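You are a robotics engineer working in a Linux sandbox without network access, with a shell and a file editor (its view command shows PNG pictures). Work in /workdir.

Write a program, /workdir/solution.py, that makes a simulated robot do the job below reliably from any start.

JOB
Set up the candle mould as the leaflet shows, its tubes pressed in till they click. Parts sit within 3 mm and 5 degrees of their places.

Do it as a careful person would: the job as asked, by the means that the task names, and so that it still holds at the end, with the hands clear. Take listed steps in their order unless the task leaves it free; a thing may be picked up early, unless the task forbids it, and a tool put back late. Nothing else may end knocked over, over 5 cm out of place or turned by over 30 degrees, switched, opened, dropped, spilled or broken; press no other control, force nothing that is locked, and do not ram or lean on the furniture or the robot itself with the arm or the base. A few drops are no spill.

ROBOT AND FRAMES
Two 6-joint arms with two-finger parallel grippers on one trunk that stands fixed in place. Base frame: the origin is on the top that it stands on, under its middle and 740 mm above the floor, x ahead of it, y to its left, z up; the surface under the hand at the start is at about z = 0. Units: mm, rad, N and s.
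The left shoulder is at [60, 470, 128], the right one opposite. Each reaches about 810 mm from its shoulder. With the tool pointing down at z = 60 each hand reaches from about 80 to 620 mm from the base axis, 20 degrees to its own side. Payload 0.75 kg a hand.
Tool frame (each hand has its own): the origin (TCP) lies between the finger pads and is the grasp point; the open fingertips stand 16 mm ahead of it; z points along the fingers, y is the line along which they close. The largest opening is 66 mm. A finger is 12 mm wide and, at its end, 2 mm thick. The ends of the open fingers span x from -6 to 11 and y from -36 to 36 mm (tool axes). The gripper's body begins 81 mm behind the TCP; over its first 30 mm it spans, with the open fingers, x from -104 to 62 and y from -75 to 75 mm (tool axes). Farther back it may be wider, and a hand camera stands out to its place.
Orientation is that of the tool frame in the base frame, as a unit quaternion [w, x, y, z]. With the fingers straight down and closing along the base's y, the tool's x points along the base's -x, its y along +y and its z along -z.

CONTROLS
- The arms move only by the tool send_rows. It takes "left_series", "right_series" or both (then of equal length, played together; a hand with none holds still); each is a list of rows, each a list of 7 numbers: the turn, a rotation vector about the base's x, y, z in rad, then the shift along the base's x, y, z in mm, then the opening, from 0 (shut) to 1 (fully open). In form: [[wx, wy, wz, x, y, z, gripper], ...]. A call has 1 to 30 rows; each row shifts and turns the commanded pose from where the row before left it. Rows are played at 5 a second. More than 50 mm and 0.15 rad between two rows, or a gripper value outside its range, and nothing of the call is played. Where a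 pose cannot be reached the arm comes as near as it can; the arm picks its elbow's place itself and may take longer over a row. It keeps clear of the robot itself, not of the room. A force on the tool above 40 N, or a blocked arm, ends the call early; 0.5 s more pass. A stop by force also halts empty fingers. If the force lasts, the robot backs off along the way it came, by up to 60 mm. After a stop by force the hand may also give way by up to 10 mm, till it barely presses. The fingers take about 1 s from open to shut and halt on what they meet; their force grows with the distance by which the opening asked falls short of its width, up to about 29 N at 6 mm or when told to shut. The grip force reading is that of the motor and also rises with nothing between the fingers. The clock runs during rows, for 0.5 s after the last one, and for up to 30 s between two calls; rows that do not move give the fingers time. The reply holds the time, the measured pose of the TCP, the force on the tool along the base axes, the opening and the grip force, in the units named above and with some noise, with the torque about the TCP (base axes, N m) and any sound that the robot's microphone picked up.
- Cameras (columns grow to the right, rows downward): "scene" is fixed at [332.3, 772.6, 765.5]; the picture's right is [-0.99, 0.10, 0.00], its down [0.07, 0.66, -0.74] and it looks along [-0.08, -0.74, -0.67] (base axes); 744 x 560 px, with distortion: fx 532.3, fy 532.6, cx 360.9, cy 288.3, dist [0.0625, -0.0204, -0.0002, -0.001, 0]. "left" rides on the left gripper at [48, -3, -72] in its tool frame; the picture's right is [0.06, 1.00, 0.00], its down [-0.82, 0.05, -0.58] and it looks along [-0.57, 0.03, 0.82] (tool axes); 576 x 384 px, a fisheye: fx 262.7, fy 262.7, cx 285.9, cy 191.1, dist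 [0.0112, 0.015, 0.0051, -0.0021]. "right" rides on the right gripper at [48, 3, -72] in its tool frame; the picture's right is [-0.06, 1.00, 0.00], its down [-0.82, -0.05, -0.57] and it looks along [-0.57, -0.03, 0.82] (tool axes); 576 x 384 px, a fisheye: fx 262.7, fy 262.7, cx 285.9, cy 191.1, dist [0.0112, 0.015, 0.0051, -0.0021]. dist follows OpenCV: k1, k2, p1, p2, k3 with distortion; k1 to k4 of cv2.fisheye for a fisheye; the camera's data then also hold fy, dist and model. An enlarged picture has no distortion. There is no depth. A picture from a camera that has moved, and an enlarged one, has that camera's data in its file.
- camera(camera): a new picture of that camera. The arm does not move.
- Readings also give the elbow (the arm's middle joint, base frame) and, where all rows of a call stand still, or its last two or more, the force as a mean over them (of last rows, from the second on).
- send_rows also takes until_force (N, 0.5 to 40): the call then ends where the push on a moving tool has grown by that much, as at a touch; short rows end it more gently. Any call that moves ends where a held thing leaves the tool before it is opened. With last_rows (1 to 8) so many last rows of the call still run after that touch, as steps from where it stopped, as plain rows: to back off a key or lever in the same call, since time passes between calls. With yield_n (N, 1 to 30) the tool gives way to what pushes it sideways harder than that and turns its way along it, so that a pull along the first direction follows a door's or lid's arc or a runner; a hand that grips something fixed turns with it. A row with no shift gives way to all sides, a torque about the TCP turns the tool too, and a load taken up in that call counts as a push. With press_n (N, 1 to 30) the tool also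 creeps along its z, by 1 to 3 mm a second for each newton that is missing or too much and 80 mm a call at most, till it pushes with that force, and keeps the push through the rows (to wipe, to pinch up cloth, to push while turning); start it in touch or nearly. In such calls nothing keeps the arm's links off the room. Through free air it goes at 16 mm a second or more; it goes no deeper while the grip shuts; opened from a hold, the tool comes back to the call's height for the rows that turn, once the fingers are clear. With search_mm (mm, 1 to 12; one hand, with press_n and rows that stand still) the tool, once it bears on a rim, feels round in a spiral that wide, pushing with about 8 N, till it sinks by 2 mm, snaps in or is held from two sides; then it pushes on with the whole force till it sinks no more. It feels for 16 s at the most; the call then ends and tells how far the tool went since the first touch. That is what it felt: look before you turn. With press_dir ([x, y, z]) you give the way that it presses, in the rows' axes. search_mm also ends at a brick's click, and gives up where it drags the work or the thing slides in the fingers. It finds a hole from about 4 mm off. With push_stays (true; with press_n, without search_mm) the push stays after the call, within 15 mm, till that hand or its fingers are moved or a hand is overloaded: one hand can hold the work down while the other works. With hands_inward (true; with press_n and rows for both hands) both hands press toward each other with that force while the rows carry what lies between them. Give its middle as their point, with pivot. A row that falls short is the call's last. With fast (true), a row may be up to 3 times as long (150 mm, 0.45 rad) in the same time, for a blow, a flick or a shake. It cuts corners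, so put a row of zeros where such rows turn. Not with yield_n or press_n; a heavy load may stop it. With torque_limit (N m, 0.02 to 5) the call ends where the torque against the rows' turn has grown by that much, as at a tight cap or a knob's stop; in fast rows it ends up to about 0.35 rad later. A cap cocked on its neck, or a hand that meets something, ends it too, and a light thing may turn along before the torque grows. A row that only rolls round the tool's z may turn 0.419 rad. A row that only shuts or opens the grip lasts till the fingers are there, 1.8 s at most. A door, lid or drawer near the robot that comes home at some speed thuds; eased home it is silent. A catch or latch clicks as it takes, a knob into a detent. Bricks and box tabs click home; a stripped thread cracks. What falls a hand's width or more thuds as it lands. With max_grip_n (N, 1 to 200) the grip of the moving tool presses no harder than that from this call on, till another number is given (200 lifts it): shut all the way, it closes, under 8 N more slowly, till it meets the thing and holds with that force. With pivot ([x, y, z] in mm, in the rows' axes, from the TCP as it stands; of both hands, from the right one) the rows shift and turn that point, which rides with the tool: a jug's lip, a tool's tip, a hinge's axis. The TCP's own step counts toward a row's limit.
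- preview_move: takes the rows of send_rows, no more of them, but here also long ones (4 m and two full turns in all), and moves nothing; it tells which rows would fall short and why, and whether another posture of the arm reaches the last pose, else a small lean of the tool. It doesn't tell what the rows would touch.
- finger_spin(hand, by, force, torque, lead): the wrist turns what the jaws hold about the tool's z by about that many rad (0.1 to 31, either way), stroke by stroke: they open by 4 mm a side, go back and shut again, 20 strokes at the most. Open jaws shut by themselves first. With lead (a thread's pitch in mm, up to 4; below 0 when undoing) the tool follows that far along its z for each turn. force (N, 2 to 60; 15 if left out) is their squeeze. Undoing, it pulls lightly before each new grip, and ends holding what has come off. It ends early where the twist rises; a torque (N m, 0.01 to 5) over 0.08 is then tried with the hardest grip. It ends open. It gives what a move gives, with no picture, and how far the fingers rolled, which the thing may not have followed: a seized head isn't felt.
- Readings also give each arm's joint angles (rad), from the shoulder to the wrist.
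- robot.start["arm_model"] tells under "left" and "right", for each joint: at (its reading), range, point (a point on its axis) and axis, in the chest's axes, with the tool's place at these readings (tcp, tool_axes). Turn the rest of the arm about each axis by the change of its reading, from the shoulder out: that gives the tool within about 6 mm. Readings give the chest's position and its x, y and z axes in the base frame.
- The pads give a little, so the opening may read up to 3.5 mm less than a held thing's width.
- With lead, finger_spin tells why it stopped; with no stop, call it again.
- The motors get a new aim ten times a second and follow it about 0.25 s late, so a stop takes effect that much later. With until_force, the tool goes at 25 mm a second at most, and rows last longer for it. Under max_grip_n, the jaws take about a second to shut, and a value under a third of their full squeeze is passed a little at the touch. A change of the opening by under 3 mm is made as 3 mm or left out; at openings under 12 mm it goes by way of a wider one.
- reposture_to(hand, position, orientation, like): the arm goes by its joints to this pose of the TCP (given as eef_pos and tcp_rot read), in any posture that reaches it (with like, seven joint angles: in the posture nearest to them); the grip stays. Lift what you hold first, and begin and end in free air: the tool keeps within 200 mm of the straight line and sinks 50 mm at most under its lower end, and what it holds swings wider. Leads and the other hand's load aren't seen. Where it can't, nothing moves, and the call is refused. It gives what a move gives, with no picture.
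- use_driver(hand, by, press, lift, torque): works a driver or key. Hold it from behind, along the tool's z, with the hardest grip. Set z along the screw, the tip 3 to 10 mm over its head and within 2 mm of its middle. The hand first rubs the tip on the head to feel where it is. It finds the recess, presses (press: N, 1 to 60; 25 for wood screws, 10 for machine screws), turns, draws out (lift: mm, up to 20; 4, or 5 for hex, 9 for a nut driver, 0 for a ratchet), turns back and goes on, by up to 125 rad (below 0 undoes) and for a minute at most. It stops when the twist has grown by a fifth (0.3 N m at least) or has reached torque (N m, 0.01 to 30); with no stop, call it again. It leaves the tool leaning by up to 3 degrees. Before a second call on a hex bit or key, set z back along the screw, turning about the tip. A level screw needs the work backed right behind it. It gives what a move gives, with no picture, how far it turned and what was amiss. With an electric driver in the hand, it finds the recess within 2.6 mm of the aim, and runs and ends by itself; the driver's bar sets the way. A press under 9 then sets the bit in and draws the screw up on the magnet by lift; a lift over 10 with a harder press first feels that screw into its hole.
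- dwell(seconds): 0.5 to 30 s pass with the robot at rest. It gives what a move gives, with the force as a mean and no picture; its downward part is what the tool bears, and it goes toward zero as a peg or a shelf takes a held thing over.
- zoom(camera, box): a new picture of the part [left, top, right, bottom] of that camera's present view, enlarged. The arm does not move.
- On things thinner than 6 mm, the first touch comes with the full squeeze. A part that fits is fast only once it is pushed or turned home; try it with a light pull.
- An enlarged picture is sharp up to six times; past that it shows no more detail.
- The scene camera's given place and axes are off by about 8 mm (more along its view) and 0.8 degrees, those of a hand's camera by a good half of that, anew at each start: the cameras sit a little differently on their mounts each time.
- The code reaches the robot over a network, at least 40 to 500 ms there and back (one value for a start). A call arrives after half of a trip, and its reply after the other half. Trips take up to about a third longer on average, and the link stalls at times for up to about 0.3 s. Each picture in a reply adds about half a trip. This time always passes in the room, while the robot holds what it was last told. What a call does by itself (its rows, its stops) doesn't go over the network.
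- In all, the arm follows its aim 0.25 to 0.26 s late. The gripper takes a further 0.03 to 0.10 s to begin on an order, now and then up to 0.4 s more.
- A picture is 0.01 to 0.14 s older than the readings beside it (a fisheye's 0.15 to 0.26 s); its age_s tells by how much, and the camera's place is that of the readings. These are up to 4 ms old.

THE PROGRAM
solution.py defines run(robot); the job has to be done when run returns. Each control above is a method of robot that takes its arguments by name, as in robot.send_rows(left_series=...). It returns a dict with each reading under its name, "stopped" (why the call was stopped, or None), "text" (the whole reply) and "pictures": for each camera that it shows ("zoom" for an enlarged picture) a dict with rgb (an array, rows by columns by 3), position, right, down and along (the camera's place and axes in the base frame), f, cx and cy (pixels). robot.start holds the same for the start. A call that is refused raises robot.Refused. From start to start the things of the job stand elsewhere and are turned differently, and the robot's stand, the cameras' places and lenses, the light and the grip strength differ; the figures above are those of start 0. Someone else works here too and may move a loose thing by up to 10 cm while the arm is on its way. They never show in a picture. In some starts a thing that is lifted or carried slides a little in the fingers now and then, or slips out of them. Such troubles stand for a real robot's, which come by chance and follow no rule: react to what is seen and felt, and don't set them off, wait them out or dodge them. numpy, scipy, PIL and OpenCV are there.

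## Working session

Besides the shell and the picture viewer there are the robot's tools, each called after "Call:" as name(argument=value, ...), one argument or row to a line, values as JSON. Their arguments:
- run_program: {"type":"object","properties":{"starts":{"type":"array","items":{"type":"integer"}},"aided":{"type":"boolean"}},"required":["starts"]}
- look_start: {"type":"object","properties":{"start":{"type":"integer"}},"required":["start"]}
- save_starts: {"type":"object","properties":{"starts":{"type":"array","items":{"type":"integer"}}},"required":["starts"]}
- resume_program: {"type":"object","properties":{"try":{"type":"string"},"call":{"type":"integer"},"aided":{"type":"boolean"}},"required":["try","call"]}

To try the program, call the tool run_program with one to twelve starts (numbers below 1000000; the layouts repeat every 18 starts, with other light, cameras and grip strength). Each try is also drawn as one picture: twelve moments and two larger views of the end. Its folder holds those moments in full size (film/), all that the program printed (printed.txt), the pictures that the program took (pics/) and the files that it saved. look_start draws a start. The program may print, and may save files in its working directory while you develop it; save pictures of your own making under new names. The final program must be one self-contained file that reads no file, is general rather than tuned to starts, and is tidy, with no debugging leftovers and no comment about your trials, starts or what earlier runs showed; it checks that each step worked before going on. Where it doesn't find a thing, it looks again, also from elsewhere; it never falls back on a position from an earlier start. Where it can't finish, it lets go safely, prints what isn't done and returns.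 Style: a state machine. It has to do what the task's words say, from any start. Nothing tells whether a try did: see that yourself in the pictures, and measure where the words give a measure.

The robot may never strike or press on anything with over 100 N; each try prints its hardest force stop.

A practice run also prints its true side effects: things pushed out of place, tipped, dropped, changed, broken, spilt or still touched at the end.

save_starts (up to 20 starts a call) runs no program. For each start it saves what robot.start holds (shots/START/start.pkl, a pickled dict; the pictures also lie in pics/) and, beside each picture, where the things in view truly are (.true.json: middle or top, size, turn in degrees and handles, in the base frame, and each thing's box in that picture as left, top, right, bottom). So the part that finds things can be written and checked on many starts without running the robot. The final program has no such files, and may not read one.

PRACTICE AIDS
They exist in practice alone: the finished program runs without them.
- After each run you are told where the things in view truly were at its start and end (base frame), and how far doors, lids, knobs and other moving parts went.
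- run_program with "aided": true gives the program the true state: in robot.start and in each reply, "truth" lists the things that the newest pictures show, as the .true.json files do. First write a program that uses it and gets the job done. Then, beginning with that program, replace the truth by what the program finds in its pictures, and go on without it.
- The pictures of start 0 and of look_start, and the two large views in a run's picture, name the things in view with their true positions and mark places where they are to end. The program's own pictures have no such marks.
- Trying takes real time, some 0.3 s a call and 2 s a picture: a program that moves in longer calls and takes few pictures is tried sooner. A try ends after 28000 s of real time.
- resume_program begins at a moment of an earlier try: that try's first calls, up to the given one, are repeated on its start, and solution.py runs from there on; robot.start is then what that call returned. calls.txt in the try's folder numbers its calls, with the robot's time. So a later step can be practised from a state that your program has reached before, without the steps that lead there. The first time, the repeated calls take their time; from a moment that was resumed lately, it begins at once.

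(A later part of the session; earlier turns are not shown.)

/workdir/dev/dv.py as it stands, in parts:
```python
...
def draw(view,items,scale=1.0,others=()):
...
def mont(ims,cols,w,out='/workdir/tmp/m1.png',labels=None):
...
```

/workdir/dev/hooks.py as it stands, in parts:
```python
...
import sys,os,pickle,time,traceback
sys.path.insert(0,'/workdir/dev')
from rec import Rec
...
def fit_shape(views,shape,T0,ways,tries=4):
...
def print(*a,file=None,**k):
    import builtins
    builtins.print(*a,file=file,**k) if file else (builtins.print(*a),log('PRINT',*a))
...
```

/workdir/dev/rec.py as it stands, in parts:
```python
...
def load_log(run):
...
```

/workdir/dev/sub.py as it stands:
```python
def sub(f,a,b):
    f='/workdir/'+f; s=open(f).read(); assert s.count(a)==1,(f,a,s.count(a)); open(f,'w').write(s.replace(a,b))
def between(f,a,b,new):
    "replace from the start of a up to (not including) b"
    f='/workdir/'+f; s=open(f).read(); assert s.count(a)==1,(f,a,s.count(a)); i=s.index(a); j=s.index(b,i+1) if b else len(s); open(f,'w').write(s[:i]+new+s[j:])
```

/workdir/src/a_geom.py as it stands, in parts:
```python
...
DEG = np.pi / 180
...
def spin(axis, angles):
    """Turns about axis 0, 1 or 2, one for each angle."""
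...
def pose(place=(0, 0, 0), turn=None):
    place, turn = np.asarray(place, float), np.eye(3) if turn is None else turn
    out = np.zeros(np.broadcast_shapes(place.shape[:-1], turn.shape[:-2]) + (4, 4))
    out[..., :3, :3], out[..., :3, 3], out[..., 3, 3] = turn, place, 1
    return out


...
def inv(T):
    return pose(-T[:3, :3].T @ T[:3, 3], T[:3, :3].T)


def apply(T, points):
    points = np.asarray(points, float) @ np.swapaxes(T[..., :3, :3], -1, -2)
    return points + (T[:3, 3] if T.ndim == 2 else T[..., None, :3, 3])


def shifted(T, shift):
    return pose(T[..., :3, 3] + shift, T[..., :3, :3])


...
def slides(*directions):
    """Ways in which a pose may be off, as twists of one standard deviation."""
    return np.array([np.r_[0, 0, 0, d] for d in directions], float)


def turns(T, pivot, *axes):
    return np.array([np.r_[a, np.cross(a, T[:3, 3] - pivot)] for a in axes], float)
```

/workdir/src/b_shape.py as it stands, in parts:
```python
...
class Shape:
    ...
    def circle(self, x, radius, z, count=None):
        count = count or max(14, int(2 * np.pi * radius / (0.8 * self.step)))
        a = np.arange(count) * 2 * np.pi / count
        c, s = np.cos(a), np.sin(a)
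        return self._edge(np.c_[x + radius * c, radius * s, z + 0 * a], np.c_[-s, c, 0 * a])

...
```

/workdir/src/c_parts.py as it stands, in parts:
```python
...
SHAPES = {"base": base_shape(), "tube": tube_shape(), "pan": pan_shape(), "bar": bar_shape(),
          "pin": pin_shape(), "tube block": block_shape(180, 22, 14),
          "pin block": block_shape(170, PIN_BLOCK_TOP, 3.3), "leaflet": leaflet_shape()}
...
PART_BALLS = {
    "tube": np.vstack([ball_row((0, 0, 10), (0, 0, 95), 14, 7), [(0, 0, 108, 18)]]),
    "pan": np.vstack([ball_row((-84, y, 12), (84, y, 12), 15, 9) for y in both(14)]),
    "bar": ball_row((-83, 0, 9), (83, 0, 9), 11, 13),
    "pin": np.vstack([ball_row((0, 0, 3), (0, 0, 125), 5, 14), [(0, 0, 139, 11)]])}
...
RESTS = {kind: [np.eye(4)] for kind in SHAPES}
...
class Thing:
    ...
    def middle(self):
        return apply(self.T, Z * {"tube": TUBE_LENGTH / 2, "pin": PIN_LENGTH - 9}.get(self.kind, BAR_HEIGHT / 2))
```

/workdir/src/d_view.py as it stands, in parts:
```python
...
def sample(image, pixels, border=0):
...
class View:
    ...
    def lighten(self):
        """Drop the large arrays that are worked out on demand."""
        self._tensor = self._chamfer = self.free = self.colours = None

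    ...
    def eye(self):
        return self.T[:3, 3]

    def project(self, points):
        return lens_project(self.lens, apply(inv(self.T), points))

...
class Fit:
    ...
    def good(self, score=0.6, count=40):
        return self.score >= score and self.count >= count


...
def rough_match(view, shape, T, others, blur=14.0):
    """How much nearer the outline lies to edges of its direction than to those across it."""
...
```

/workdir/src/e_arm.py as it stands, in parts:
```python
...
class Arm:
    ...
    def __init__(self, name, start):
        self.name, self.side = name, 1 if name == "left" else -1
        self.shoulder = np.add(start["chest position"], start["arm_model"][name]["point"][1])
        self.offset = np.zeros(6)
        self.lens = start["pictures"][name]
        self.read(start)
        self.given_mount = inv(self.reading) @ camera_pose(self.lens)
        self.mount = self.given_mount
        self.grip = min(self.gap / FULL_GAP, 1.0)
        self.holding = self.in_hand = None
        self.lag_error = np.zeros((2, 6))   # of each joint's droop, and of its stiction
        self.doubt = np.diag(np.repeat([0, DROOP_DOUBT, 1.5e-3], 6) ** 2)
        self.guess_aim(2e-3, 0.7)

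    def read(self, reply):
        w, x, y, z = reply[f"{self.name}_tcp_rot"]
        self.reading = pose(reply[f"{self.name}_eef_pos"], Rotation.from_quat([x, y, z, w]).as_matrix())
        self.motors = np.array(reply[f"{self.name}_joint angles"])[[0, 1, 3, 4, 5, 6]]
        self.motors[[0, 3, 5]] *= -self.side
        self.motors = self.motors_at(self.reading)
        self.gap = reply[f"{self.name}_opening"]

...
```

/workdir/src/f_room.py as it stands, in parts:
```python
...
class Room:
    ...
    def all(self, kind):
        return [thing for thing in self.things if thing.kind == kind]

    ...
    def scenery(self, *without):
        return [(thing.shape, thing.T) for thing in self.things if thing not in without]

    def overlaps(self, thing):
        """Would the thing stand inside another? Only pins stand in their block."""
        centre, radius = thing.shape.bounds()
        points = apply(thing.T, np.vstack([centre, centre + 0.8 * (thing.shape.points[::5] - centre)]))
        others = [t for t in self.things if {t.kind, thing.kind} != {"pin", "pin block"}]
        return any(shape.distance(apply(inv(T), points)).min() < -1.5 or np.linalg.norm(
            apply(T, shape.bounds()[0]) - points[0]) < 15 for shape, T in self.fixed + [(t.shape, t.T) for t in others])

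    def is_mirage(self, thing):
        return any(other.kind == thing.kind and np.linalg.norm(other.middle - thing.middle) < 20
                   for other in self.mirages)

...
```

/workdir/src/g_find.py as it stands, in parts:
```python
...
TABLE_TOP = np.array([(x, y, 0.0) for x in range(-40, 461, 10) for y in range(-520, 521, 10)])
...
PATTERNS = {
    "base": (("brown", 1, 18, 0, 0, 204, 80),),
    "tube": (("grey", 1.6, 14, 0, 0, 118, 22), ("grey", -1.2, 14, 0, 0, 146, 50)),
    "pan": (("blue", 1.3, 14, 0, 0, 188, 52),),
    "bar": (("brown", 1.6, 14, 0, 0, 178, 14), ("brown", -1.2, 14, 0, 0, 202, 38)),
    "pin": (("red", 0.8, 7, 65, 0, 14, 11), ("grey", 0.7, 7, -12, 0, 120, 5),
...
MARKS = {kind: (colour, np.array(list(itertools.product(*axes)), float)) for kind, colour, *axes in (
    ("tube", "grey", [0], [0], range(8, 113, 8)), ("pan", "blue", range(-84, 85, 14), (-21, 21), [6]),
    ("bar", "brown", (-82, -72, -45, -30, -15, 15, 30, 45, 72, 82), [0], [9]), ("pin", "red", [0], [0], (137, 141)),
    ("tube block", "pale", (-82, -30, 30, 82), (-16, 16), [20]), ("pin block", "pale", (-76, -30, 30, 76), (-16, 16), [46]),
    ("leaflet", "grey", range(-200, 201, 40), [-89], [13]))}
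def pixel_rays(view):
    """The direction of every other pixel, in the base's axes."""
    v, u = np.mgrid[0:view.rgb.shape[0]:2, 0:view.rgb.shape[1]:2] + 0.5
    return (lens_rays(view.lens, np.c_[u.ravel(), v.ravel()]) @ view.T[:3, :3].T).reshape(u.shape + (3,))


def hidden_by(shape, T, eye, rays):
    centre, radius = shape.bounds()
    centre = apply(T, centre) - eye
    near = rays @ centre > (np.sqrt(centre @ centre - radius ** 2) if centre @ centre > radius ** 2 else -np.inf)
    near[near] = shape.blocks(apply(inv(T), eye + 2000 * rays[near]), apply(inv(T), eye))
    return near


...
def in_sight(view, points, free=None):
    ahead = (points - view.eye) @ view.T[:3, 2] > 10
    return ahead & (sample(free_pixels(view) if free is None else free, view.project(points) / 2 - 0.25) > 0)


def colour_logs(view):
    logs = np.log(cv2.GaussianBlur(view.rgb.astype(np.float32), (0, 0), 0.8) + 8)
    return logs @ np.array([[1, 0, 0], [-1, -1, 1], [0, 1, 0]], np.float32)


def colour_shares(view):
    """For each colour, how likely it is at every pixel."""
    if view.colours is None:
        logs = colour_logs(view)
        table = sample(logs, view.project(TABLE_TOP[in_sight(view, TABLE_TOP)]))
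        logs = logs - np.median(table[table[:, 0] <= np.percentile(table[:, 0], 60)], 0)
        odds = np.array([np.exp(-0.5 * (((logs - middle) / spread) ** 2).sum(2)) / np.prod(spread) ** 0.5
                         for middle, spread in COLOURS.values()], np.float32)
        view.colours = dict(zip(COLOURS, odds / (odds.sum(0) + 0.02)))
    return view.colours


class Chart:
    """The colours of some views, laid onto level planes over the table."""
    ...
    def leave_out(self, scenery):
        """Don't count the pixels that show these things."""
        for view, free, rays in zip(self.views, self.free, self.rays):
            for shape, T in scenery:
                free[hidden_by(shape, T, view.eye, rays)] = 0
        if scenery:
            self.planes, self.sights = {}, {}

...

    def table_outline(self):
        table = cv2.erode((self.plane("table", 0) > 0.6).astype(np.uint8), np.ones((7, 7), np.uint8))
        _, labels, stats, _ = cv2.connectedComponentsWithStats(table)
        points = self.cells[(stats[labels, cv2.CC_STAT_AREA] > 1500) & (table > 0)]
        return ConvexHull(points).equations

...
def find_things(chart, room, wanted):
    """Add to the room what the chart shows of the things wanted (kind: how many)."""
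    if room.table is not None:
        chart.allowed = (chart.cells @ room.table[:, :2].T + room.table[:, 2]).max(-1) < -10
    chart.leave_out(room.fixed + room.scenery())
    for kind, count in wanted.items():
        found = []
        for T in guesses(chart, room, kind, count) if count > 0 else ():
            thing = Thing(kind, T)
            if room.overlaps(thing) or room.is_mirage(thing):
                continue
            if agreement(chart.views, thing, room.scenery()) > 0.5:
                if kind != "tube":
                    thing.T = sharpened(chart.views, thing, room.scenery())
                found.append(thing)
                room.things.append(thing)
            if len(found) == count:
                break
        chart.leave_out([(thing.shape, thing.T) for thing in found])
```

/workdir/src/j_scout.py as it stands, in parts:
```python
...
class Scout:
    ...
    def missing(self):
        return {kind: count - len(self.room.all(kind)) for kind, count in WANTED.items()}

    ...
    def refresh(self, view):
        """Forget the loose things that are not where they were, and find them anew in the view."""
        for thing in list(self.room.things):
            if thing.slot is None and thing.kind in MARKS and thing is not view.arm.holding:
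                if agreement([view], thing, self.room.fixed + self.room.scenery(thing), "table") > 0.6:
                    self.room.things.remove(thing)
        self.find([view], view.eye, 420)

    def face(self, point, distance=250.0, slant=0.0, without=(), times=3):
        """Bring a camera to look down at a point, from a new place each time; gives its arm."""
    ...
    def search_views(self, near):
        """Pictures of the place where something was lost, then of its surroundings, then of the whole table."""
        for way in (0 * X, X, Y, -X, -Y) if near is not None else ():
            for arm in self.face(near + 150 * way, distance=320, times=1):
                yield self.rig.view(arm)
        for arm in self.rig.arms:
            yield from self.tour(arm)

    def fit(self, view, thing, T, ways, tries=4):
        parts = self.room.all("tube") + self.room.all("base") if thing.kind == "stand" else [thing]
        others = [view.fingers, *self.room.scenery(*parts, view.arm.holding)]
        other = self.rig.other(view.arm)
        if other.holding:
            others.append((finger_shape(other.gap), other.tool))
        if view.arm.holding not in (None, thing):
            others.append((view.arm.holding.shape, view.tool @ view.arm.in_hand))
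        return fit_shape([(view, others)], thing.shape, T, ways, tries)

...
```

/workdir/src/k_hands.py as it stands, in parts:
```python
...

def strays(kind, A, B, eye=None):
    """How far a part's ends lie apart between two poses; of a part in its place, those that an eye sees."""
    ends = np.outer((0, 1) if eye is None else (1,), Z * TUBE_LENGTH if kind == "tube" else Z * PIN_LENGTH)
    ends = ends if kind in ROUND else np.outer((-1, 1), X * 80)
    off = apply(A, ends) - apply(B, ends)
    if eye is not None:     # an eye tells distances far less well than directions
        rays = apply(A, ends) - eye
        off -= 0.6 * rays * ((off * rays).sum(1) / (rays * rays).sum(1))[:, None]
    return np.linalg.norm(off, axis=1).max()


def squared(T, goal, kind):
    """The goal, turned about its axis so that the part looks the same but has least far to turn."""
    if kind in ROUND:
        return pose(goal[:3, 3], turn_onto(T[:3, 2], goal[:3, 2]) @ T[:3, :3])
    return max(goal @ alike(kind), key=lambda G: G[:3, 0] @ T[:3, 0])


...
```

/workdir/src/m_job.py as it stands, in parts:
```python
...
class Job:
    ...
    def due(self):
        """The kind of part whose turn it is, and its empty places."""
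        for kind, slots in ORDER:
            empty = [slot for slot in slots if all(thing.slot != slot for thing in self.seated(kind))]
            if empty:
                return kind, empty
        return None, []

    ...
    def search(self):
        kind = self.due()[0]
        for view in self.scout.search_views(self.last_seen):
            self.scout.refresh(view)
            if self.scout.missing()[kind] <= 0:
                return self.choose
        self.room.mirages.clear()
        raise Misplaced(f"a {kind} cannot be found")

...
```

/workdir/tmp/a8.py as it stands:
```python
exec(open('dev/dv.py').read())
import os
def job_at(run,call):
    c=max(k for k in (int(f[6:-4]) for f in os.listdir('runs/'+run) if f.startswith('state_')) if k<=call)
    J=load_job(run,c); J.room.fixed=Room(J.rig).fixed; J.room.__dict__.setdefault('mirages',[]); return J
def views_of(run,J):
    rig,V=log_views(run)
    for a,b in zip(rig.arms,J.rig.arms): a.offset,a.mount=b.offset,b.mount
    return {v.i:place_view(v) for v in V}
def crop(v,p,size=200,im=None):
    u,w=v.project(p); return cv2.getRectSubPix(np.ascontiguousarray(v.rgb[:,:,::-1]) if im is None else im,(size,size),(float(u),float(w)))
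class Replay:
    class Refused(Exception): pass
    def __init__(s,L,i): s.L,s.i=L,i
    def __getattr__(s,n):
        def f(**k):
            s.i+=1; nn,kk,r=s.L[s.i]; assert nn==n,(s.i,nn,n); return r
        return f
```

View /workdir/tmp/m1.png

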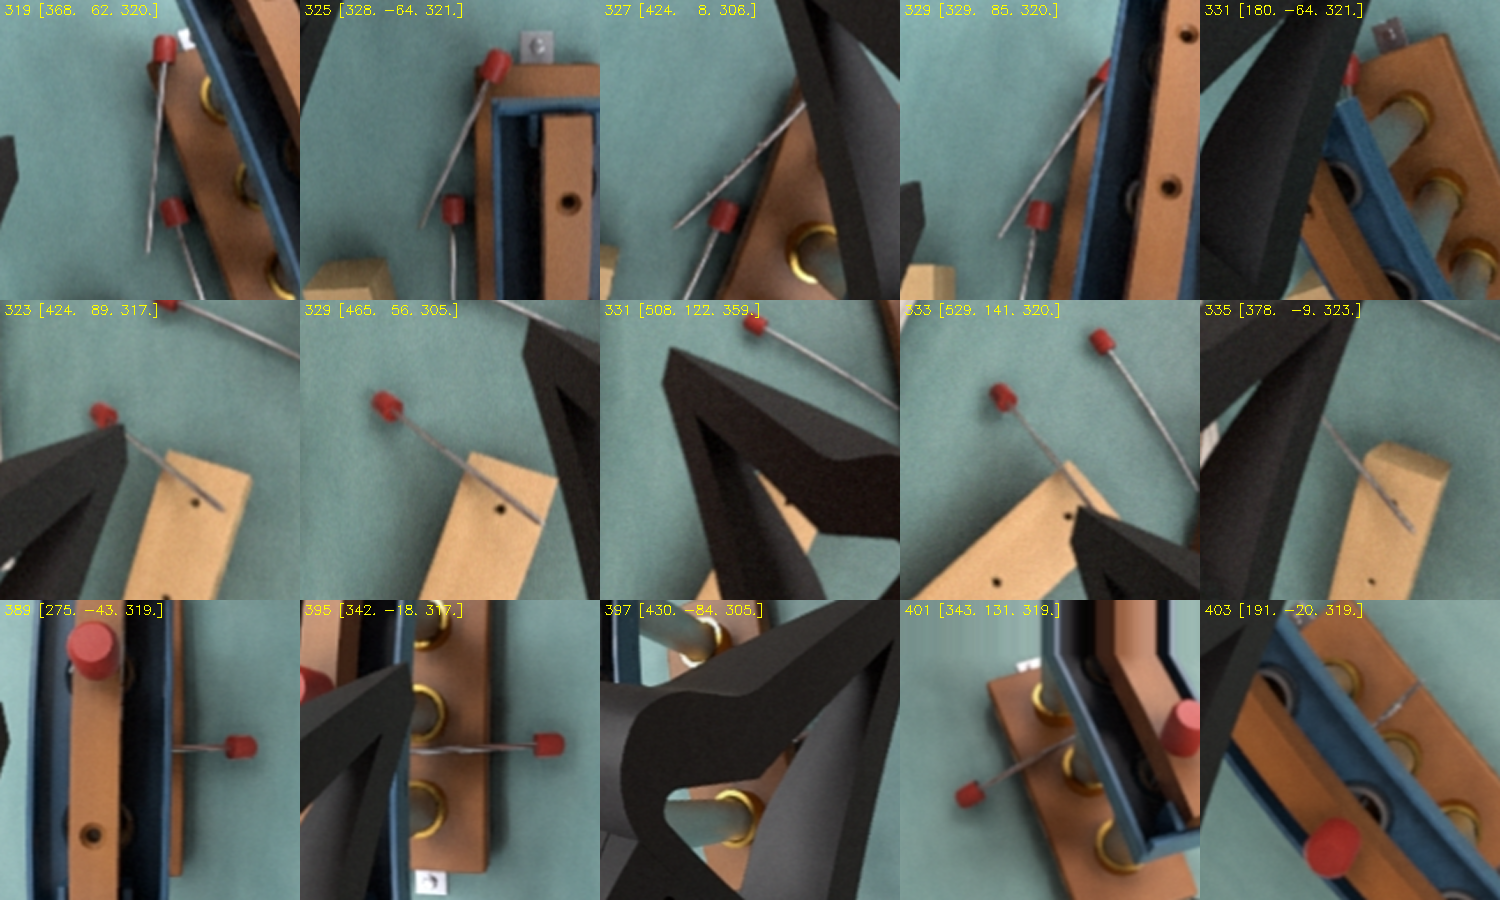

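```bash
cd /workdir && cat > tmp/e1.py <<'EOF'
import sys; sys.path.insert(0,'/workdir/dev')
from sub import *
sub('src/g_find.py','''        table = sample(logs, view.project(TABLE_TOP[in_sight(view, TABLE_TOP)]))
        logs = logs - np.median(table[table[:, 0] <= np.percentile(table[:, 0], 60)], 0)
''','''        table = sample(logs, view.project(TABLE_TOP[in_sight(view, TABLE_TOP)]))
        if len(table) > 500:
            view.arm.table_colour = np.median(table[table[:, 0] <= np.percentile(table[:, 0], 60)], 0)
        logs = logs - view.arm.table_colour
''')
sub('src/e_arm.py','''        self.holding = self.in_hand = None
''','''        self.holding = self.in_hand = None
        self.table_colour = np.zeros(3)     # as its camera shows it
''')
sub('src/g_find.py','''                free[hidden_by(shape, T, view.eye, rays)] = 0
''','''                free[cv2.dilate(np.uint8(hidden_by(shape, T, view.eye, rays)), None) > 0] = 0
''')
sub('src/g_find.py','''    def table_outline(self):''','''    def votes(self, colour, points):
        """For rows of points: in how many of the views each has a colour."""
        total = 0
        for view, free in zip(self.views, self.free):
            pixels = view.project(points)
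            total = total + sample(free, pixels / 2 - 0.25) * sample(colour_shares(view)[colour], pixels)
        return total

    def table_outline(self):''')
sub('src/g_find.py','''    if room.table is not None:
        chart.allowed = (chart.cells @ room.table[:, :2].T + room.table[:, 2]).max(-1) < -10
''','''    chart.allowed = room.over_table(chart.cells)
''')
sub('src/g_find.py','''            if room.overlaps(thing) or room.is_mirage(thing):
''','''            if not room.over_table(thing.middle) or room.overlaps(thing) or room.is_mirage(thing):
''')
sub('src/f_room.py','''    def overlaps(self, thing):''','''    def over_table(self, points):
        return (points[..., :2] @ self.table[:, :2].T + self.table[:, 2]).max(-1) < -10

    def overlaps(self, thing):''')
open('/workdir/src/g_find.py','a').write('''

def slanted_guesses(chart, room, kind, count=1000):
    """Poses at all slants in which a part lies where the views agree on its colour."""
    (colour, marks), random = MARKS[kind], room.random
    chart.leave_out(room.fixed + [(t.shape, t.T) for t in room.things if PATTERNS[t.kind][0][0] == colour])
    cells = chart.cells[room.over_table(chart.cells)]
    spots = np.vstack([points[chart.votes(colour, points[:, None])[:, 0] > 1.3]
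                       for z in range(5, 190, 5) for points in np.array_split(np.insert(cells, 2, z, 1), 3)])
    if not len(spots):
        return []

    def merit(T):
        lowest = apply(T, PART_BALLS[kind][:, :3])[..., 2].min(1)
        return chart.votes(colour, apply(T, marks)).mean(1) - np.maximum(-lowest, 0)

    many = 30 * count
    slants = spin(2, random.uniform(0, 2 * np.pi, many)) @ spin(1, random.normal(0, 0.45, many))
    T = pose(turn=slants @ spin(0, random.normal(0, 0.4, many))) @ random.choice(RESTS[kind], many)
    T = shifted(T, random.choice(spots, many) - apply(T, random.choice(marks, many)[:, None])[:, 0])
    T, centre = T[np.argsort(-merit(T))[:count]], pose(marks.mean(0))
    for size in np.geomspace(1, 0.15, 25):
        turn = Rotation.from_rotvec(random.normal(0, 0.1 * size, (count, 3))).as_matrix()
        other = T @ centre @ pose(random.normal(0, 6 * size, (count, 3)), turn) @ inv(centre)
        T = np.where((merit(other) > merit(T))[:, None, None], other, T)
    return T[merit(T) > 0.7 * merit(T).max()]
''')
EOF
python3 tmp/e1.py; cat > tmp/b2.py <<'EOF'
exec(open('tmp/a8.py').read())
CASES=[('029_start96',319,(365,3,16)),('029_start99',323,(489,33,44)),('029_start101',389,(281,-22,29))]
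ims=[];lab=[]
for run,c,p in CASES:
    J=job_at(run,c); V=views_of(run,J); room=J.room
    W=[v for i,v in V.items() if i>=c and v.kind=='camera'][:3]
    t=time.time(); kind='pin'
    print([(x.kind,x.middle.round()) for x in room.things if x.kind=='pin'])
    G=slanted_guesses(Chart(W,W[0].eye,330),room,kind); print(len(G),time.time()-t)
    G=[T for T in G if not room.overlaps(Thing(kind,T))]; print(len(G),time.time()-t)
    sh=SHAPES[kind]
    sc=np.array([sum(rough_match(v,sh,T,[v.fingers],5) for v in W) for T in G]); print(time.time()-t)
    fits=[]
    for k in np.argsort(-sc)[:10]:
        T=G[k]; m=Thing(kind,T).middle
        ways=np.vstack([slides(*np.eye(3)*2.5),turns(T,m,*np.eye(3)*3*DEG)])
        f=fit_shape([(v,[v.fingers,*room.scenery()]) for v in W],sh,T,ways,3); fits.append(f)
        print(round(sc[k],2),m.round(),T[:3,2].round(2),'->',apply(f.T,Z*74).round(),f.T[:3,2].round(2),round(f.score,2),f.count,round(f.merit,2))
    f=max(fits,key=lambda f:f.evidence); print(run,p,apply(f.T,Z*74).round(),time.time()-t)
    for v in W: ims.append(crop(v,np.array(p,float),170,draw(v,[(sh,f.T)],1,[v.fingers,*room.scenery()])))
mont(ims,3,330)
EOF
python3 tmp/b2.py
```

```text
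[('pin', array([306., 111., 176.])), ('pin', array([364.,  47.,   8.])), ('pin', array([331., -64.,   8.]))]
1000 1.7078099250793457
478 3.144136905670166
6.414643287658691
1.06 [ 614. -142.   62.] [ 0.37 -0.77 -0.52] -> [582. -93.  90.] [ 0.43 -0.76 -0.49] 0.44 472 0.3
1.04 [ 615. -142.   60.] [ 0.4  -0.73 -0.56] -> [581. -92.  90.] [ 0.48 -0.71 -0.52] 0.47 460 0.3
1.04 [ 611. -140.   63.] [ 0.42 -0.77 -0.49] -> [578. -90.  89.] [ 0.49 -0.74 -0.46] 0.46 468 0.32
1.04 [ 613. -142.   61.] [ 0.43 -0.78 -0.46] -> [ 580. -102.   93.] [ 0.45 -0.75 -0.49] 0.49 501 0.29
1.04 [ 614. -142.   60.] [ 0.36 -0.78 -0.51] -> [591. -90.  96.] [ 0.42 -0.74 -0.53] 0.43 456 0.29
1.02 [ 613. -142.   61.] [ 0.52 -0.69 -0.51] -> [ 579. -104.   95.] [ 0.46 -0.72 -0.52] 0.49 521 0.29
1.02 [ 608. -138.   67.] [ 0.39 -0.8  -0.45] -> [576. -86.  91.] [ 0.48 -0.75 -0.44] 0.46 441 0.3
0.99 [ 612. -141.   64.] [ 0.35 -0.83 -0.43] -> [587. -82.  82.] [ 0.36 -0.86 -0.37] 0.45 395 0.28
0.97 [ 614. -141.   60.] [ 0.35 -0.83 -0.43] -> [588. -84.  81.] [ 0.36 -0.85 -0.38] 0.48 398 0.31
0.97 [ 611. -140.   65.] [ 0.36 -0.85 -0.39] -> [583. -89.  83.] [ 0.38 -0.87 -0.31] 0.46 427 0.28
029_start96 (365, 3, 16) [578. -90.  89.] 9.206474304199219
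[('pin', array([311., -49., 176.])), ('pin', array([471., -86.,   8.])), ('pin', array([528.,  -9.,   8.]))]
782 1.4444565773010254
208 2.2063755989074707
3.7578773498535156
0.98 [ 664. -120.   94.] [ 0.43 -0.73 -0.53] -> [633. -70. 122.] [ 0.44 -0.77 -0.46] 0.36 531 0.2
0.9 [669. -94. 105.] [ 0.42 -0.7  -0.57] -> [642. -46. 142.] [ 0.38 -0.72 -0.59] 0.41 501 0.24
0.85 [ 665. -120.   94.] [ 0.11 -0.8  -0.59] -> [648. -67. 128.] [ 0.25 -0.81 -0.53] 0.43 529 0.24
0.84 [ 666. -120.   94.] [ 0.5  -0.69 -0.51] -> [631. -68. 125.] [ 0.46 -0.76 -0.46] 0.41 533 0.2
0.84 [ 662. -117.   98.] [ 0.18 -0.74 -0.64] -> [638. -65. 136.] [ 0.34 -0.76 -0.56] 0.44 538 0.24
0.82 [673. -98. 100.] [ 0.58 -0.58 -0.57] -> [635. -59. 136.] [ 0.62 -0.55 -0.56] 0.32 501 0.2
0.82 [ 666. -121.   94.] [ 0.1  -0.82 -0.56] -> [648. -67. 129.] [ 0.26 -0.81 -0.53] 0.44 531 0.24
0.77 [667. -93. 106.] [ 0.71 -0.41 -0.57] -> [622. -60. 141.] [ 0.68 -0.46 -0.58] 0.26 373 0.14
0.74 [671. -96. 101.] [ 0.72 -0.29 -0.64] -> [624. -69. 136.] [ 0.69 -0.39 -0.61] 0.34 582 0.17
0.73 [ 665. -120.   94.] [-0.09 -0.81 -0.57] -> [665. -68. 124.] [-0.03 -0.86 -0.51] 0.37 521 0.21
029_start99 (489, 33, 44) [642. -46. 142.] 6.821817874908447
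[('pin', array([262.,  61., 176.])), ('pin', array([262.,   1., 176.])), ('pin', array([343., -18.,   8.]))]
1000 1.5696666240692139
602 3.2331814765930176
7.057286977767944
0.72 [598.  65.  57.] [ 0.53  0.21 -0.82] -> [564.  50. 113.] [ 0.52  0.15 -0.84] 0.41 590 0.25
0.71 [600.  98.  72.] [ 0.68  0.49 -0.55] -> [558.  62. 105.] [ 0.71  0.52 -0.48] 0.44 595 0.25
0.71 [596.  65.  58.] [ 0.39  0.13 -0.91] -> [571.  52. 114.] [ 0.43  0.13 -0.89] 0.43 570 0.26
0.7 [595.  64.  59.] [ 0.38  0.2  -0.9 ] -> [565.  50. 115.] [ 0.49  0.14 -0.86] 0.42 595 0.25
0.7 [597.  65.  58.] [ 0.48  0.26 -0.84] -> [563.  50. 114.] [ 0.52  0.15 -0.84] 0.4 590 0.25
0.7 [595.  64.  59.] [ 0.45  0.23 -0.87] -> [565.  50. 115.] [ 0.49  0.14 -0.86] 0.42 595 0.25
0.69 [594.  64.  60.] [ 0.43  0.26 -0.87] -> [565.  50. 115.] [ 0.49  0.14 -0.86] 0.43 596 0.24
0.67 [597.  96.  75.] [ 0.74  0.47 -0.47] -> [557.  64. 109.] [ 0.71  0.44 -0.54] 0.39 595 0.22
0.64 [597.  96.  75.] [ 0.69  0.5  -0.52] -> [554.  61. 110.] [ 0.73  0.41 -0.55] 0.38 595 0.19
0.63 [601.  98.  71.] [ 0.71  0.66 -0.25] -> [559.  57.  85.] [ 0.74  0.65 -0.17] 0.34 569 0.19
029_start101 (281, -22, 29) [571.  52. 114.] 10.03423523902893
```

```bash
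cd /workdir && cat > tmp/e1.py <<'EOF'
import sys; sys.path.insert(0,'/workdir/dev')
from sub import *
sub('src/g_find.py','''    cells = chart.cells[room.over_table(chart.cells)]
''','''    for view, free, rays in zip(chart.views, chart.free, chart.rays):
        free *= room.over_table(view.eye - rays * view.eye[2] / np.minimum(rays[..., 2:], -1e-3))
    cells = chart.cells[room.over_table(chart.cells)]
''')
sub('tmp/b2.py',"""    print([(x.kind""","""    room.things.remove(min(room.all('pin'),key=lambda x:np.linalg.norm(x.middle-{'029_start96':(331,-64,8),'029_start99':(528,-9,8),'029_start101':(343,-18,8)}[run])))
    print([(x.kind""")
EOF
python3 tmp/e1.py; python3 tmp/b2.py
```

```text
[('pin', array([306., 111., 176.])), ('pin', array([364.,  47.,   8.]))]
776 1.6722261905670166
313 2.5759365558624268
4.835973262786865
0.97 [ 604. -135.   72.] [ 0.44 -0.81 -0.38] -> [575. -81.  88.] [ 0.46 -0.82 -0.35] 0.4 450 0.28
0.96 [ 610. -140.   65.] [ 0.4  -0.83 -0.38] -> [577. -86.  89.] [ 0.48 -0.77 -0.43] 0.44 423 0.29
0.95 [ 614. -142.   61.] [ 0.36 -0.85 -0.39] -> [589. -84.  80.] [ 0.35 -0.86 -0.36] 0.47 383 0.3
0.94 [ 603. -134.   72.] [ 0.34 -0.87 -0.37] -> [575. -86.  91.] [ 0.43 -0.84 -0.34] 0.42 434 0.26
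0.93 [ 615. -142.   60.] [ 0.39 -0.86 -0.34] -> [596. -83.  83.] [ 0.34 -0.88 -0.33] 0.46 355 0.31
0.9 [ 615. -143.   59.] [ 0.36 -0.89 -0.29] -> [597. -82.  81.] [ 0.32 -0.89 -0.31] 0.47 330 0.31
0.88 [ 610. -139.   64.] [ 0.23 -0.92 -0.3 ] -> [589. -87.  79.] [ 0.27 -0.93 -0.25] 0.45 418 0.28
0.88 [ 616. -142.   59.] [ 0.38 -0.9  -0.19] -> [599. -81.  78.] [ 0.29 -0.92 -0.25] 0.46 337 0.29
0.87 [ 612. -141.   64.] [ 0.04 -0.95 -0.3 ] -> [611. -78.  84.] [ 0.05 -0.95 -0.3 ] 0.37 401 0.25
0.87 [ 608. -138.   67.] [ 0.14 -0.89 -0.44] -> [594. -89.  94.] [ 0.16 -0.88 -0.45] 0.43 460 0.25
029_start96 (365, 3, 16) [577. -86.  89.] 7.343674182891846
[('pin', array([311., -49., 176.])), ('pin', array([471., -86.,   8.]))]
1000 1.5261266231536865
750 3.1401727199554443
7.761081218719482
0.82 [529. -11.   0.] [ 0.5  -0.54 -0.68] -> [495.  29.  40.] [ 0.55 -0.57 -0.61] 0.74 381 0.41
0.81 [527.  -8.  10.] [ 0.62 -0.73 -0.27] -> [488.  38.  29.] [ 0.64 -0.69 -0.35] 0.66 296 0.34
0.79 [527.  -9.   6.] [ 0.62 -0.75 -0.22] -> [489.  36.  20.] [ 0.64 -0.7  -0.32] 0.7 281 0.35
0.78 [526.  -7.  14.] [ 0.51 -0.62 -0.59] -> [490.  35.  46.] [ 0.59 -0.63 -0.51] 0.78 395 0.42
0.77 [ 672. -100.   98.] [ 0.78 -0.23 -0.59] -> [625. -75. 133.] [ 0.77 -0.3  -0.56] 0.32 562 0.17
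0.77 [528.  -8.  11.] [ 0.56 -0.69 -0.46] -> [490.  35.  40.] [ 0.6  -0.64 -0.47] 0.78 379 0.44
0.77 [524.  -6.  20.] [ 0.6  -0.73 -0.33] -> [486.  39.  40.] [ 0.63 -0.67 -0.39] 0.7 368 0.37
0.76 [ 666. -120.   94.] [ 0.35 -0.83 -0.44] -> [637. -66. 118.] [ 0.4  -0.84 -0.37] 0.37 517 0.2
0.76 [529. -10.   2.] [ 0.63 -0.77 -0.1 ] -> [488.  39.  -1.] [ 0.67 -0.74 -0.04] 0.65 282 0.33
0.75 [529. -11.   4.] [ 0.63 -0.63 -0.45] -> [490.  35.  35.] [ 0.61 -0.65 -0.46] 0.75 359 0.43
029_start99 (489, 33, 44) [490.  35.  40.] 10.226425170898438
[('pin', array([262.,  61., 176.])), ('pin', array([262.,   1., 176.]))]
1000 1.5772590637207031
928 3.5546679496765137
9.32514762878418
0.79 [339. -21.  35.] [ 0.25 -0.94  0.24] -> [323.  37.  14.] [ 0.25 -0.91  0.32] 0.36 446 0.21
0.79 [339. -20.  23.] [ 0.29 -0.96 -0.02] -> [322.  44.  14.] [ 0.34 -0.94  0.04] 0.44 415 0.24
0.79 [340. -21.  49.] [ 0.29 -0.9   0.33] -> [326.  35.  22.] [ 0.28 -0.88  0.39] 0.34 444 0.18
0.78 [339. -21.  45.] [ 0.25 -0.94  0.23] -> [323.  43.  25.] [ 0.33 -0.91  0.24] 0.35 425 0.18
0.76 [340. -21.  49.] [ 0.27 -0.89  0.36] -> [326.  35.  21.] [ 0.28 -0.88  0.4 ] 0.36 449 0.18
0.69 [340. -21.  15.] [ 0.34 -0.93 -0.13] -> [322.  44.  13.] [ 0.33 -0.94 -0.04] 0.41 476 0.26
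0.69 [340. -21.  20.] [ 0.22 -0.97  0.02] -> [322.  44.  12.] [ 0.34 -0.94  0.06] 0.45 402 0.24
0.69 [339. -21.  31.] [ 0.24 -0.97 -0.  ] -> [320.  44.  23.] [ 0.32 -0.95  0.04] 0.39 466 0.23
0.68 [339. -20.  26.] [ 0.27 -0.95 -0.14] -> [319.  43.  25.] [ 0.36 -0.93 -0.06] 0.37 490 0.22
0.68 [339. -21.  30.] [ 0.37 -0.93  0.05] -> [321.  44.  21.] [ 0.33 -0.94  0.04] 0.38 463 0.23
029_start101 (281, -22, 29) [322.  44.  13.] 11.886624097824097
```

```bash
cd /workdir && cat > tmp/b3.py <<'EOF'
exec(open('tmp/a8.py').read())
run,c='029_start96',319
J=job_at(run,c); V=views_of(run,J); room=J.room
print(room.table.round(2))
W=[v for i,v in V.items() if i>=c and v.kind=='camera'][:3]
ims=[]
for v in W:
    rays=pixel_rays(v); ok=room.over_table(v.eye - rays * v.eye[2] / np.minimum(rays[..., 2:], -1e-3))
    im=v.rgb[:,:,::-1].copy(); m=cv2.resize(ok.astype(np.uint8),None,fx=2,fy=2,interpolation=0)
    cs,_=cv2.findContours(m,0,1); cv2.drawContours(im,cs,-1,(0,255,255),1)
    cv2.circle(im,tuple(v.project(np.array([604,-135,72.])).astype(int).tolist()),5,(0,255,0),1); ims.append(im)
mont(ims,3,500)
EOF
python3 tmp/b3.py
```

```text
[[   0.      1.   -630.  ]
 [  -0.87    0.5  -230.75]
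 [   1.      0.03 -812.05]
 [  -0.     -1.   -570.5 ]
 [  -1.      0.    -45.  ]
 [  -1.      0.02  -49.26]
 [   1.     -0.   -798.5 ]
 [   1.      0.   -796.85]
 [  -1.     -0.03  -49.04]
 [  -1.     -0.03  -50.17]
 [  -0.51   -0.86 -404.31]
 [  -0.65   -0.76 -331.42]
 [   0.15   -0.99 -671.22]
 [   0.99   -0.14 -865.71]
 [   0.71   -0.71 -955.65]]
```

View /workdir/tmp/m1.png

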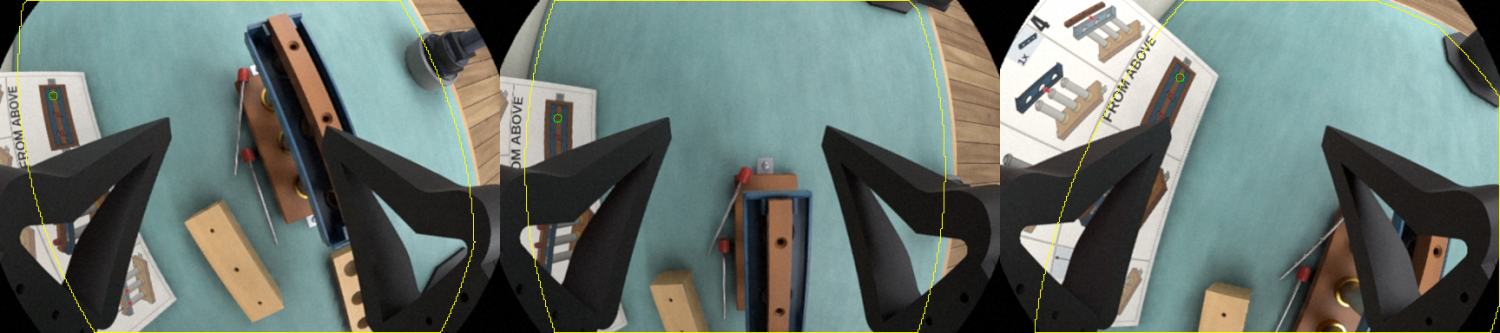

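```bash
cd /workdir && cat > tmp/b4.py <<'EOF'
exec(open('tmp/a8.py').read())
for run in ('029_start96','029_start100'):
    J=job_at(run,319); V=views_of(run,J)
    for a in ('left','right'):
        R=[]
        for i,v in V.items():
            if v.arm.name!=a or (v.kind!='camera' and i%3): continue
            logs=colour_logs(v); t=sample(logs, v.project(TABLE_TOP[in_sight(v, TABLE_TOP)])); v.lighten()
            if len(t)>20: R.append((i,v.kind=='camera',len(t),*np.median(t[t[:,0]<=np.percentile(t[:,0],60)],0)))
        R=np.array(R); print(run,a)
        for k in (1,0):
            S=R[R[:,1]==k]
            if len(S): print('  whole' if k else '  zoom',len(S),'n',np.percentile(S[:,2],[0,20,50,100]),'mean',S[:,3:].mean(0),'sd',S[:,3:].std(0),'range',np.ptp(S[:,3:],axis=0))
EOF
python3 tmp/b4.py
```

```text
029_start96 left
  whole 28 n [1551.  2131.2 2863.  4071. ] mean [-0.23 -0.    5.16] sd [0.01 0.   0.06] range [0.04 0.   0.25]
  zoom 12 n [ 122.   334.2  556.5 1676. ] mean [-0.22 -0.01  5.06] sd [0.05 0.03 0.08] range [0.19 0.11 0.28]
029_start96 right
  whole 19 n [ 183. 1799. 2887. 3808.] mean [-0.17  0.    5.06] sd [0.01 0.   0.05] range [0.04 0.   0.21]
  zoom 7 n [ 241.  267.  339. 1113.] mean [-0.17  0.    4.86] sd [0.02 0.01 0.16] range [0.06 0.03 0.51]
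029_start100 left
  whole 20 n [ 661.  1695.8 2336.  3765. ] mean [-0.21 -0.01  5.1 ] sd [0.01 0.   0.04] range [0.04 0.01 0.16]
  zoom 18 n [ 106.   221.2  343.5 1723. ] mean [-0.21 -0.01  4.94] sd [0.01 0.   0.09] range [0.04 0.01 0.3 ]
029_start100 right
  whole 19 n [1410.  1843.8 2758.  3856. ] mean [-0.15 -0.05  5.04] sd [0.01 0.   0.06] range [0.03 0.01 0.22]
  zoom 24 n [ 219.   305.8  581.5 1982. ] mean [-0.16 -0.03  4.8 ] sd [0.02 0.07 0.17] range [0.1  0.23 0.71]
```

```bash
cd /workdir && cat > tmp/e1.py <<'EOF'
import sys; sys.path.insert(0,'/workdir/dev')
from sub import *
sub('src/g_find.py','len(table) > 500','len(table) > 1500')
between('src/g_find.py','def slanted_guesses(',None,'''def slanted_guesses(chart, room, kind, avoid=(), count=1000):
    """Poses at all slants in which two or more views agree on a part's colour, the likeliest first."""
    (colour, marks), random = MARKS[kind], room.random
    chart.leave_out(room.fixed + [(thing.shape, thing.T) for thing in room.things
                                  if thing.kind == "leaflet" or PATTERNS[thing.kind][0][0] == colour])
    for view, free, rays in zip(chart.views, chart.free, chart.rays):
        free *= room.over_table(view.eye - rays * view.eye[2] / np.minimum(rays[..., 2:], -1e-3))
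    layers = (np.insert(chart.cells, 2, z, 2) for z in range(5, 190, 5))
    spots = np.vstack([layer[chart.votes(colour, layer) > 1.3] for layer in layers])
    for point in avoid:
        spots = spots[np.linalg.norm(spots - point, axis=1) > 60]
    if not len(spots):
        return []

    def merit(T):
        lowest = apply(T, PART_BALLS[kind][:, :3])[..., 2].min(1)
        return chart.votes(colour, apply(T, marks)).mean(1) + np.minimum(lowest, 0)

    many = 30 * count
    slants = spin(2, random.uniform(0, 2 * np.pi, many)) @ spin(1, random.normal(0, 0.45, many))
    T = pose(turn=slants @ spin(0, random.normal(0, 0.4, many))) @ random.choice(RESTS[kind], many)
    T = shifted(T, random.choice(spots, many) - apply(T, random.choice(marks, many)[:, None])[:, 0])
    T, centre = T[np.argsort(-merit(T))[:count]], pose(marks.mean(0))
    for size in np.geomspace(1, 0.15, 25):
        turn = Rotation.from_rotvec(random.normal(0, 0.1 * size, (count, 3))).as_matrix()
        other = T @ centre @ pose(random.normal(0, 6 * size, (count, 3)), turn) @ inv(centre)
        T = np.where((merit(other) > merit(T))[:, None, None], other, T)
    merits = merit(T)
    return [T[k] for k in np.argsort(-merits) if merits[k] > max(0.7 * merits.max(), 1.1)]


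def best_slant(views, room, kind, guesses):
    """The fit of the guess that best matches the edges in all the views."""
    shape, sights = SHAPES[kind], [(view, [view.fingers, *room.scenery()]) for view in views]
    guesses = [T for T in guesses if not room.overlaps(Thing(kind, T))]
    guesses.sort(key=lambda T: -sum(rough_match(view, shape, T, others, 8) for view, others in sights))
    fits = []
    while guesses and len(fits) < 16:
        T = guesses[0]
        ways = np.vstack([slides(*3 * np.eye(3)), turns(T, Thing(kind, T).middle, *3 * DEG * np.eye(3))])
        fits.append(fit_shape(sights, shape, T, ways, 3))
        guesses = [other for other in guesses if strays(kind, T, other) > 8]
    return max(fits, key=lambda fit: fit.evidence, default=Fit(None))
''')
s=open('/workdir/src/k_hands.py').read()
i=s.index('def strays('); j=s.index('def squared(')
open('/workdir/src/k_hands.py','w').write(s[:i]+s[j:])
open('/workdir/src/c_parts.py','a').write('\n\n'+s[i:j].rstrip()+'\n')
sub('src/j_scout.py','''    def fit(self, view, thing, T, ways, tries=4):''','''    def hunt(self, kind, views, tried):
        """Find a fallen part that doesn't lie flat: by its colour in these views, then by its edges in closer ones."""
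        guesses = slanted_guesses(Chart(views, views[-1].eye, 350), self.room, kind, tried)
        if guesses:
            point = Thing(kind, guesses[0]).middle
            tried.append(point)
            views = [self.rig.view(arm, point + 140 * np.array([X, Y, -X, -Y])) for arm in self.face(point, slant=0.6)]
            fit = best_slant(views, self.room, kind, slanted_guesses(Chart(views, point, 100), self.room, kind))
            if fit.good(0.55, 150):
                self.room.things.append(Thing(kind, fit.T, sure=True))

    def fit(self, view, thing, T, ways, tries=4):''')
sub('src/m_job.py','''        kind = self.due()[0]
        for view in self.scout.search_views(self.last_seen):
            self.scout.refresh(view)
''','''        kind, views, tried = self.due()[0], [], []
        for view in self.scout.search_views(self.last_seen):
            self.scout.refresh(view)
            views = [*views[-3:], view]
            if self.scout.missing()[kind] > 0 and len(views) > 1:
                self.scout.hunt(kind, views, tried)
''')
EOF
python3 tmp/e1.py; cat > tmp/b2.py <<'EOF'
exec(open('tmp/a8.py').read())
CASES=[('029_start96',319,(365,3,16)),('029_start99',323,(489,33,44)),('029_start101',389,(281,-22,29))]
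ims=[];lab=[]
for run,c,p in CASES:
    J=job_at(run,c); V=views_of(run,J); room=J.room
    for a in {v.arm for v in V.values()}: a.table_colour=np.zeros(3)
    W=[v for i,v in V.items() if i>=c and v.kind=='camera'][:5]
    t=time.time(); kind='pin'; sh=SHAPES[kind]
    room.things.remove(min(room.all('pin'),key=lambda x:np.linalg.norm(x.middle-{'029_start96':(331,-64,8),'029_start99':(528,-9,8),'029_start101':(343,-18,8)}[run])))
    G=slanted_guesses(Chart(W[:2],W[1].eye,350),room,kind); pt=Thing(kind,G[0]).middle; print(len(G),pt,time.time()-t)
    G=slanted_guesses(Chart(W,pt,100),room,kind); print(len(G),time.time()-t)
    f=best_slant(W,room,kind,G); print(run,p,apply(f.T,Z*74).round(),f.score,f.count,time.time()-t)
    for v in W: ims.append(crop(v,np.array(p,float),170,draw(v,[(sh,f.T)],1,[v.fingers,*room.scenery()])))
mont(ims,5,300)
EOF
python3 tmp/b2.py
```

```text
1000 [326.96 -56.35  28.26] 0.9029006958007812
1000 1.9591727256774902
029_start96 (365, 3, 16) [360.   3.  18.] 0.795134443021767 781 36.5329794883728
1000 [530.28 -11.51   1.81] 0.7088921070098877
1000 1.6533279418945312
029_start99 (489, 33, 44) [490.  35.  44.] 0.792507204610951 694 38.98760008811951
1000 [339.01 -22.01  26.19] 0.8707675933837891
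1000 1.9887542724609375
029_start101 (281, -22, 29) [282. -22.  30.] 0.751004016064257 498 36.38606071472168
```

```bash
cd /workdir && cat > tmp/b5.py <<'EOF'
exec(open('tmp/a8.py').read())
L=load_log('029_start100')
for i in (130,189): print(L[i][0],[len(v) for v in L[i][1].values()]); print(L[i][2]['text'][:1500]); print()
EOF
python3 tmp/b5.py; grep -h "PRINT" runs/02[3-9]*/out.txt | sed 's/^\[[0-9]*\] //' | sort | uniq -c | sort -rn; grep -l preview dev/*.py tmp/*.py
```

```text
send_rows [6]
clock: 316.2
left_eef_pos: [160.7, 350.2, 38.1]
left_tcp_rot: [0.035, 0.26, 0.965, -0.007]
left_wrist_force: [0.2, 0.3, 2.6]
left_wrist_torque: [0.12, 0.05, -0.06]
left_opening: 46.1
left_grip_force: 0.0
left_joint angles: [0.913, -0.513, 0.0, 2.733, -0.042, 0.859, 0.41]
left_elbow: [1.9, 545.1, 419.0]
left hand out of reach, approached as far as the arm can: row 1 (row 1: the arm would meet the robot's body; short by 4.0 mm and 0.0 rad)
right_eef_pos: [332.0, -458.0, 331.5]
right_tcp_rot: [0.246, 0.03, 0.969, -0.016]
right_wrist_force: [0.1, -1.1, 0.9]
right_wrist_torque: [0.05, 0.0, -0.02]
right_opening: 66.0
right_grip_force: 0.0
right_joint angles: [0.119, -0.555, 0.0, 1.812, -0.103, 1.398, 0.171]
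right_elbow: [-46.9, -483.0, 414.1]
left joints allow a turn about the tool's z of: [0.873, 0.0]
chest position: [0.1, -0.1, 128.1]
chest axes: [[1.0, 0.0, 0.0], [0.0, 1.0, 0.0], [0.0, 0.0, 1.0]]

send_rows [8]
clock: 453.4
left_eef_pos: [170.3, -112.0, 130.5]
left_tcp_rot: [-0.008, 0.882, -0.02, 0.47]
left_wrist_force: [1.5, 15.6, -0.2]
left_wrist_torque: [-0.14, -0.05, -0.06]
left_opening: 40.1
left_grip_force: 0.1
left_joint angles: [1.665, 0.99, 0.0, 0.585, -0.977, 1.642, -1.56]
left_elbow: [33.1, 187.8, 243.1]
left hand out of reach, approached as far as the arm can: row 5 (row 5: the arm would meet the robot's body; short by 6.0 mm and 0.0 rad)
right_eef_pos: [332.8, -457.6, 328.2]
right_tcp_rot: [0.245, 0.027, 0.969, -0.017]
right_wrist_force: [0.3, -0.4, 0.5]
right_wrist_torque: [-0.04, -0.01, 0.03]
right_opening: 66.0
right_grip_force: 0.0
right_joint angles: [0.122, -0.553, 0.0, 1.822, -0.106, 1.388, 0.171]
right_elbow: [-46.0, -483.0, 414.9]
left joints allow a turn about the tool's z of: [1.396, -4.538]
chest position: [0.1, -0.1, 128.1]
chest axes: [[1.0, 0.0, 0.0], [0.0, 1.0, 0.0], [0.0, 0.0, 1.0]]

     35 PRINT choose: no hand can take the pin
     26 PRINT The candle mould is set up.
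     23 PRINT carry: test: let go
     15 PRINT take: the pin has been moved
     13 PRINT choose: the pin is not where it was
     11 PRINT put_down: there is no clear way
     11 PRINT choose: no hand can take the bar
      9 PRINT take: the pin is not under the hand
      9 PRINT check: the robot refuses: row 4 steps farther than a row can; nothing moved
      6 PRINT take: the tube is not under the hand
      6 PRINT take: test: turned
      6 PRINT choose: the tube is not where it was
      6 PRINT Not done: 1 pin(s) not set in
      5 PRINT take: test: let go
      5 PRINT put_down: the arm falls short of a pose
      5 PRINT carry: there is no clear way
      4 PRINT finish: the robot refuses: row 4 steps farther than a row can; nothing moved
      3 PRINT take: the tube has been moved
      3 PRINT carry: the pan cannot be made out in the hand
      3 PRINT carry: the arm falls short of a pose
      2 PRINT take: stopped in row 7 (right hand): the held thing left the tool; the commanded pose is now the measured one
      2 PRINT set_in: the pan does not go in
      2 PRINT choose: the pan is not where it was
      2 PRINT carry: stopped in row 5 (left hand): the held thing left the tool; the commanded pose is now the measured one
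      1 PRINT take: the robot refuses: row 1 steps farther than a row can; nothing moved
      1 PRINT take: the fingers missed the tube
      1 PRINT take: the bar is not under the hand
      1 PRINT take: the arm falls short of a pose
      1 PRINT take: stopped in row 9 (right hand): the held thing left the tool; the commanded pose is now the measured one
      1 PRINT take: stopped in row 7 (left hand): the held thing left the tool; the commanded pose is now the measured one
      1 PRINT set_in: the tube has shifted in the fingers
      1 PRINT set_in: the tube does not go in
      1 PRINT set_in: the arm does not get to its pose
      1 PRINT release: the arm falls short of a pose
      1 PRINT recover: stopped in row 8 (left hand): the force on the tool passed its limit at 40 N (the readings are from after the stop); the commanded pose is now the measured one
      1 PRINT put_down: stopped in row 16 (left hand): the held thing left the tool; the commanded pose is now the measured one
      1 PRINT hand_over: the bar is not under the hand
      1 PRINT check: the robot refuses: row 1 steps farther than a row can; nothing moved
      1 PRINT carry: stopped in row 6 (right hand): the held thing left the tool; the commanded pose is now the measured one
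      1 PRINT Not done: 2 tube(s) not set in, 1 pan(s) not set in, 1 bar(s) not set in, 3 pin(s) not set in, the tube not seen to sit right
      1 PRINT Not done: 1 tube(s) not set in, 1 pan(s) not set in, 1 bar(s) not set in, 3 pin(s) not set in
      1 PRINT Not done: 1 bar(s) not set in, 3 pin(s) not set in
dev/e1.py
```

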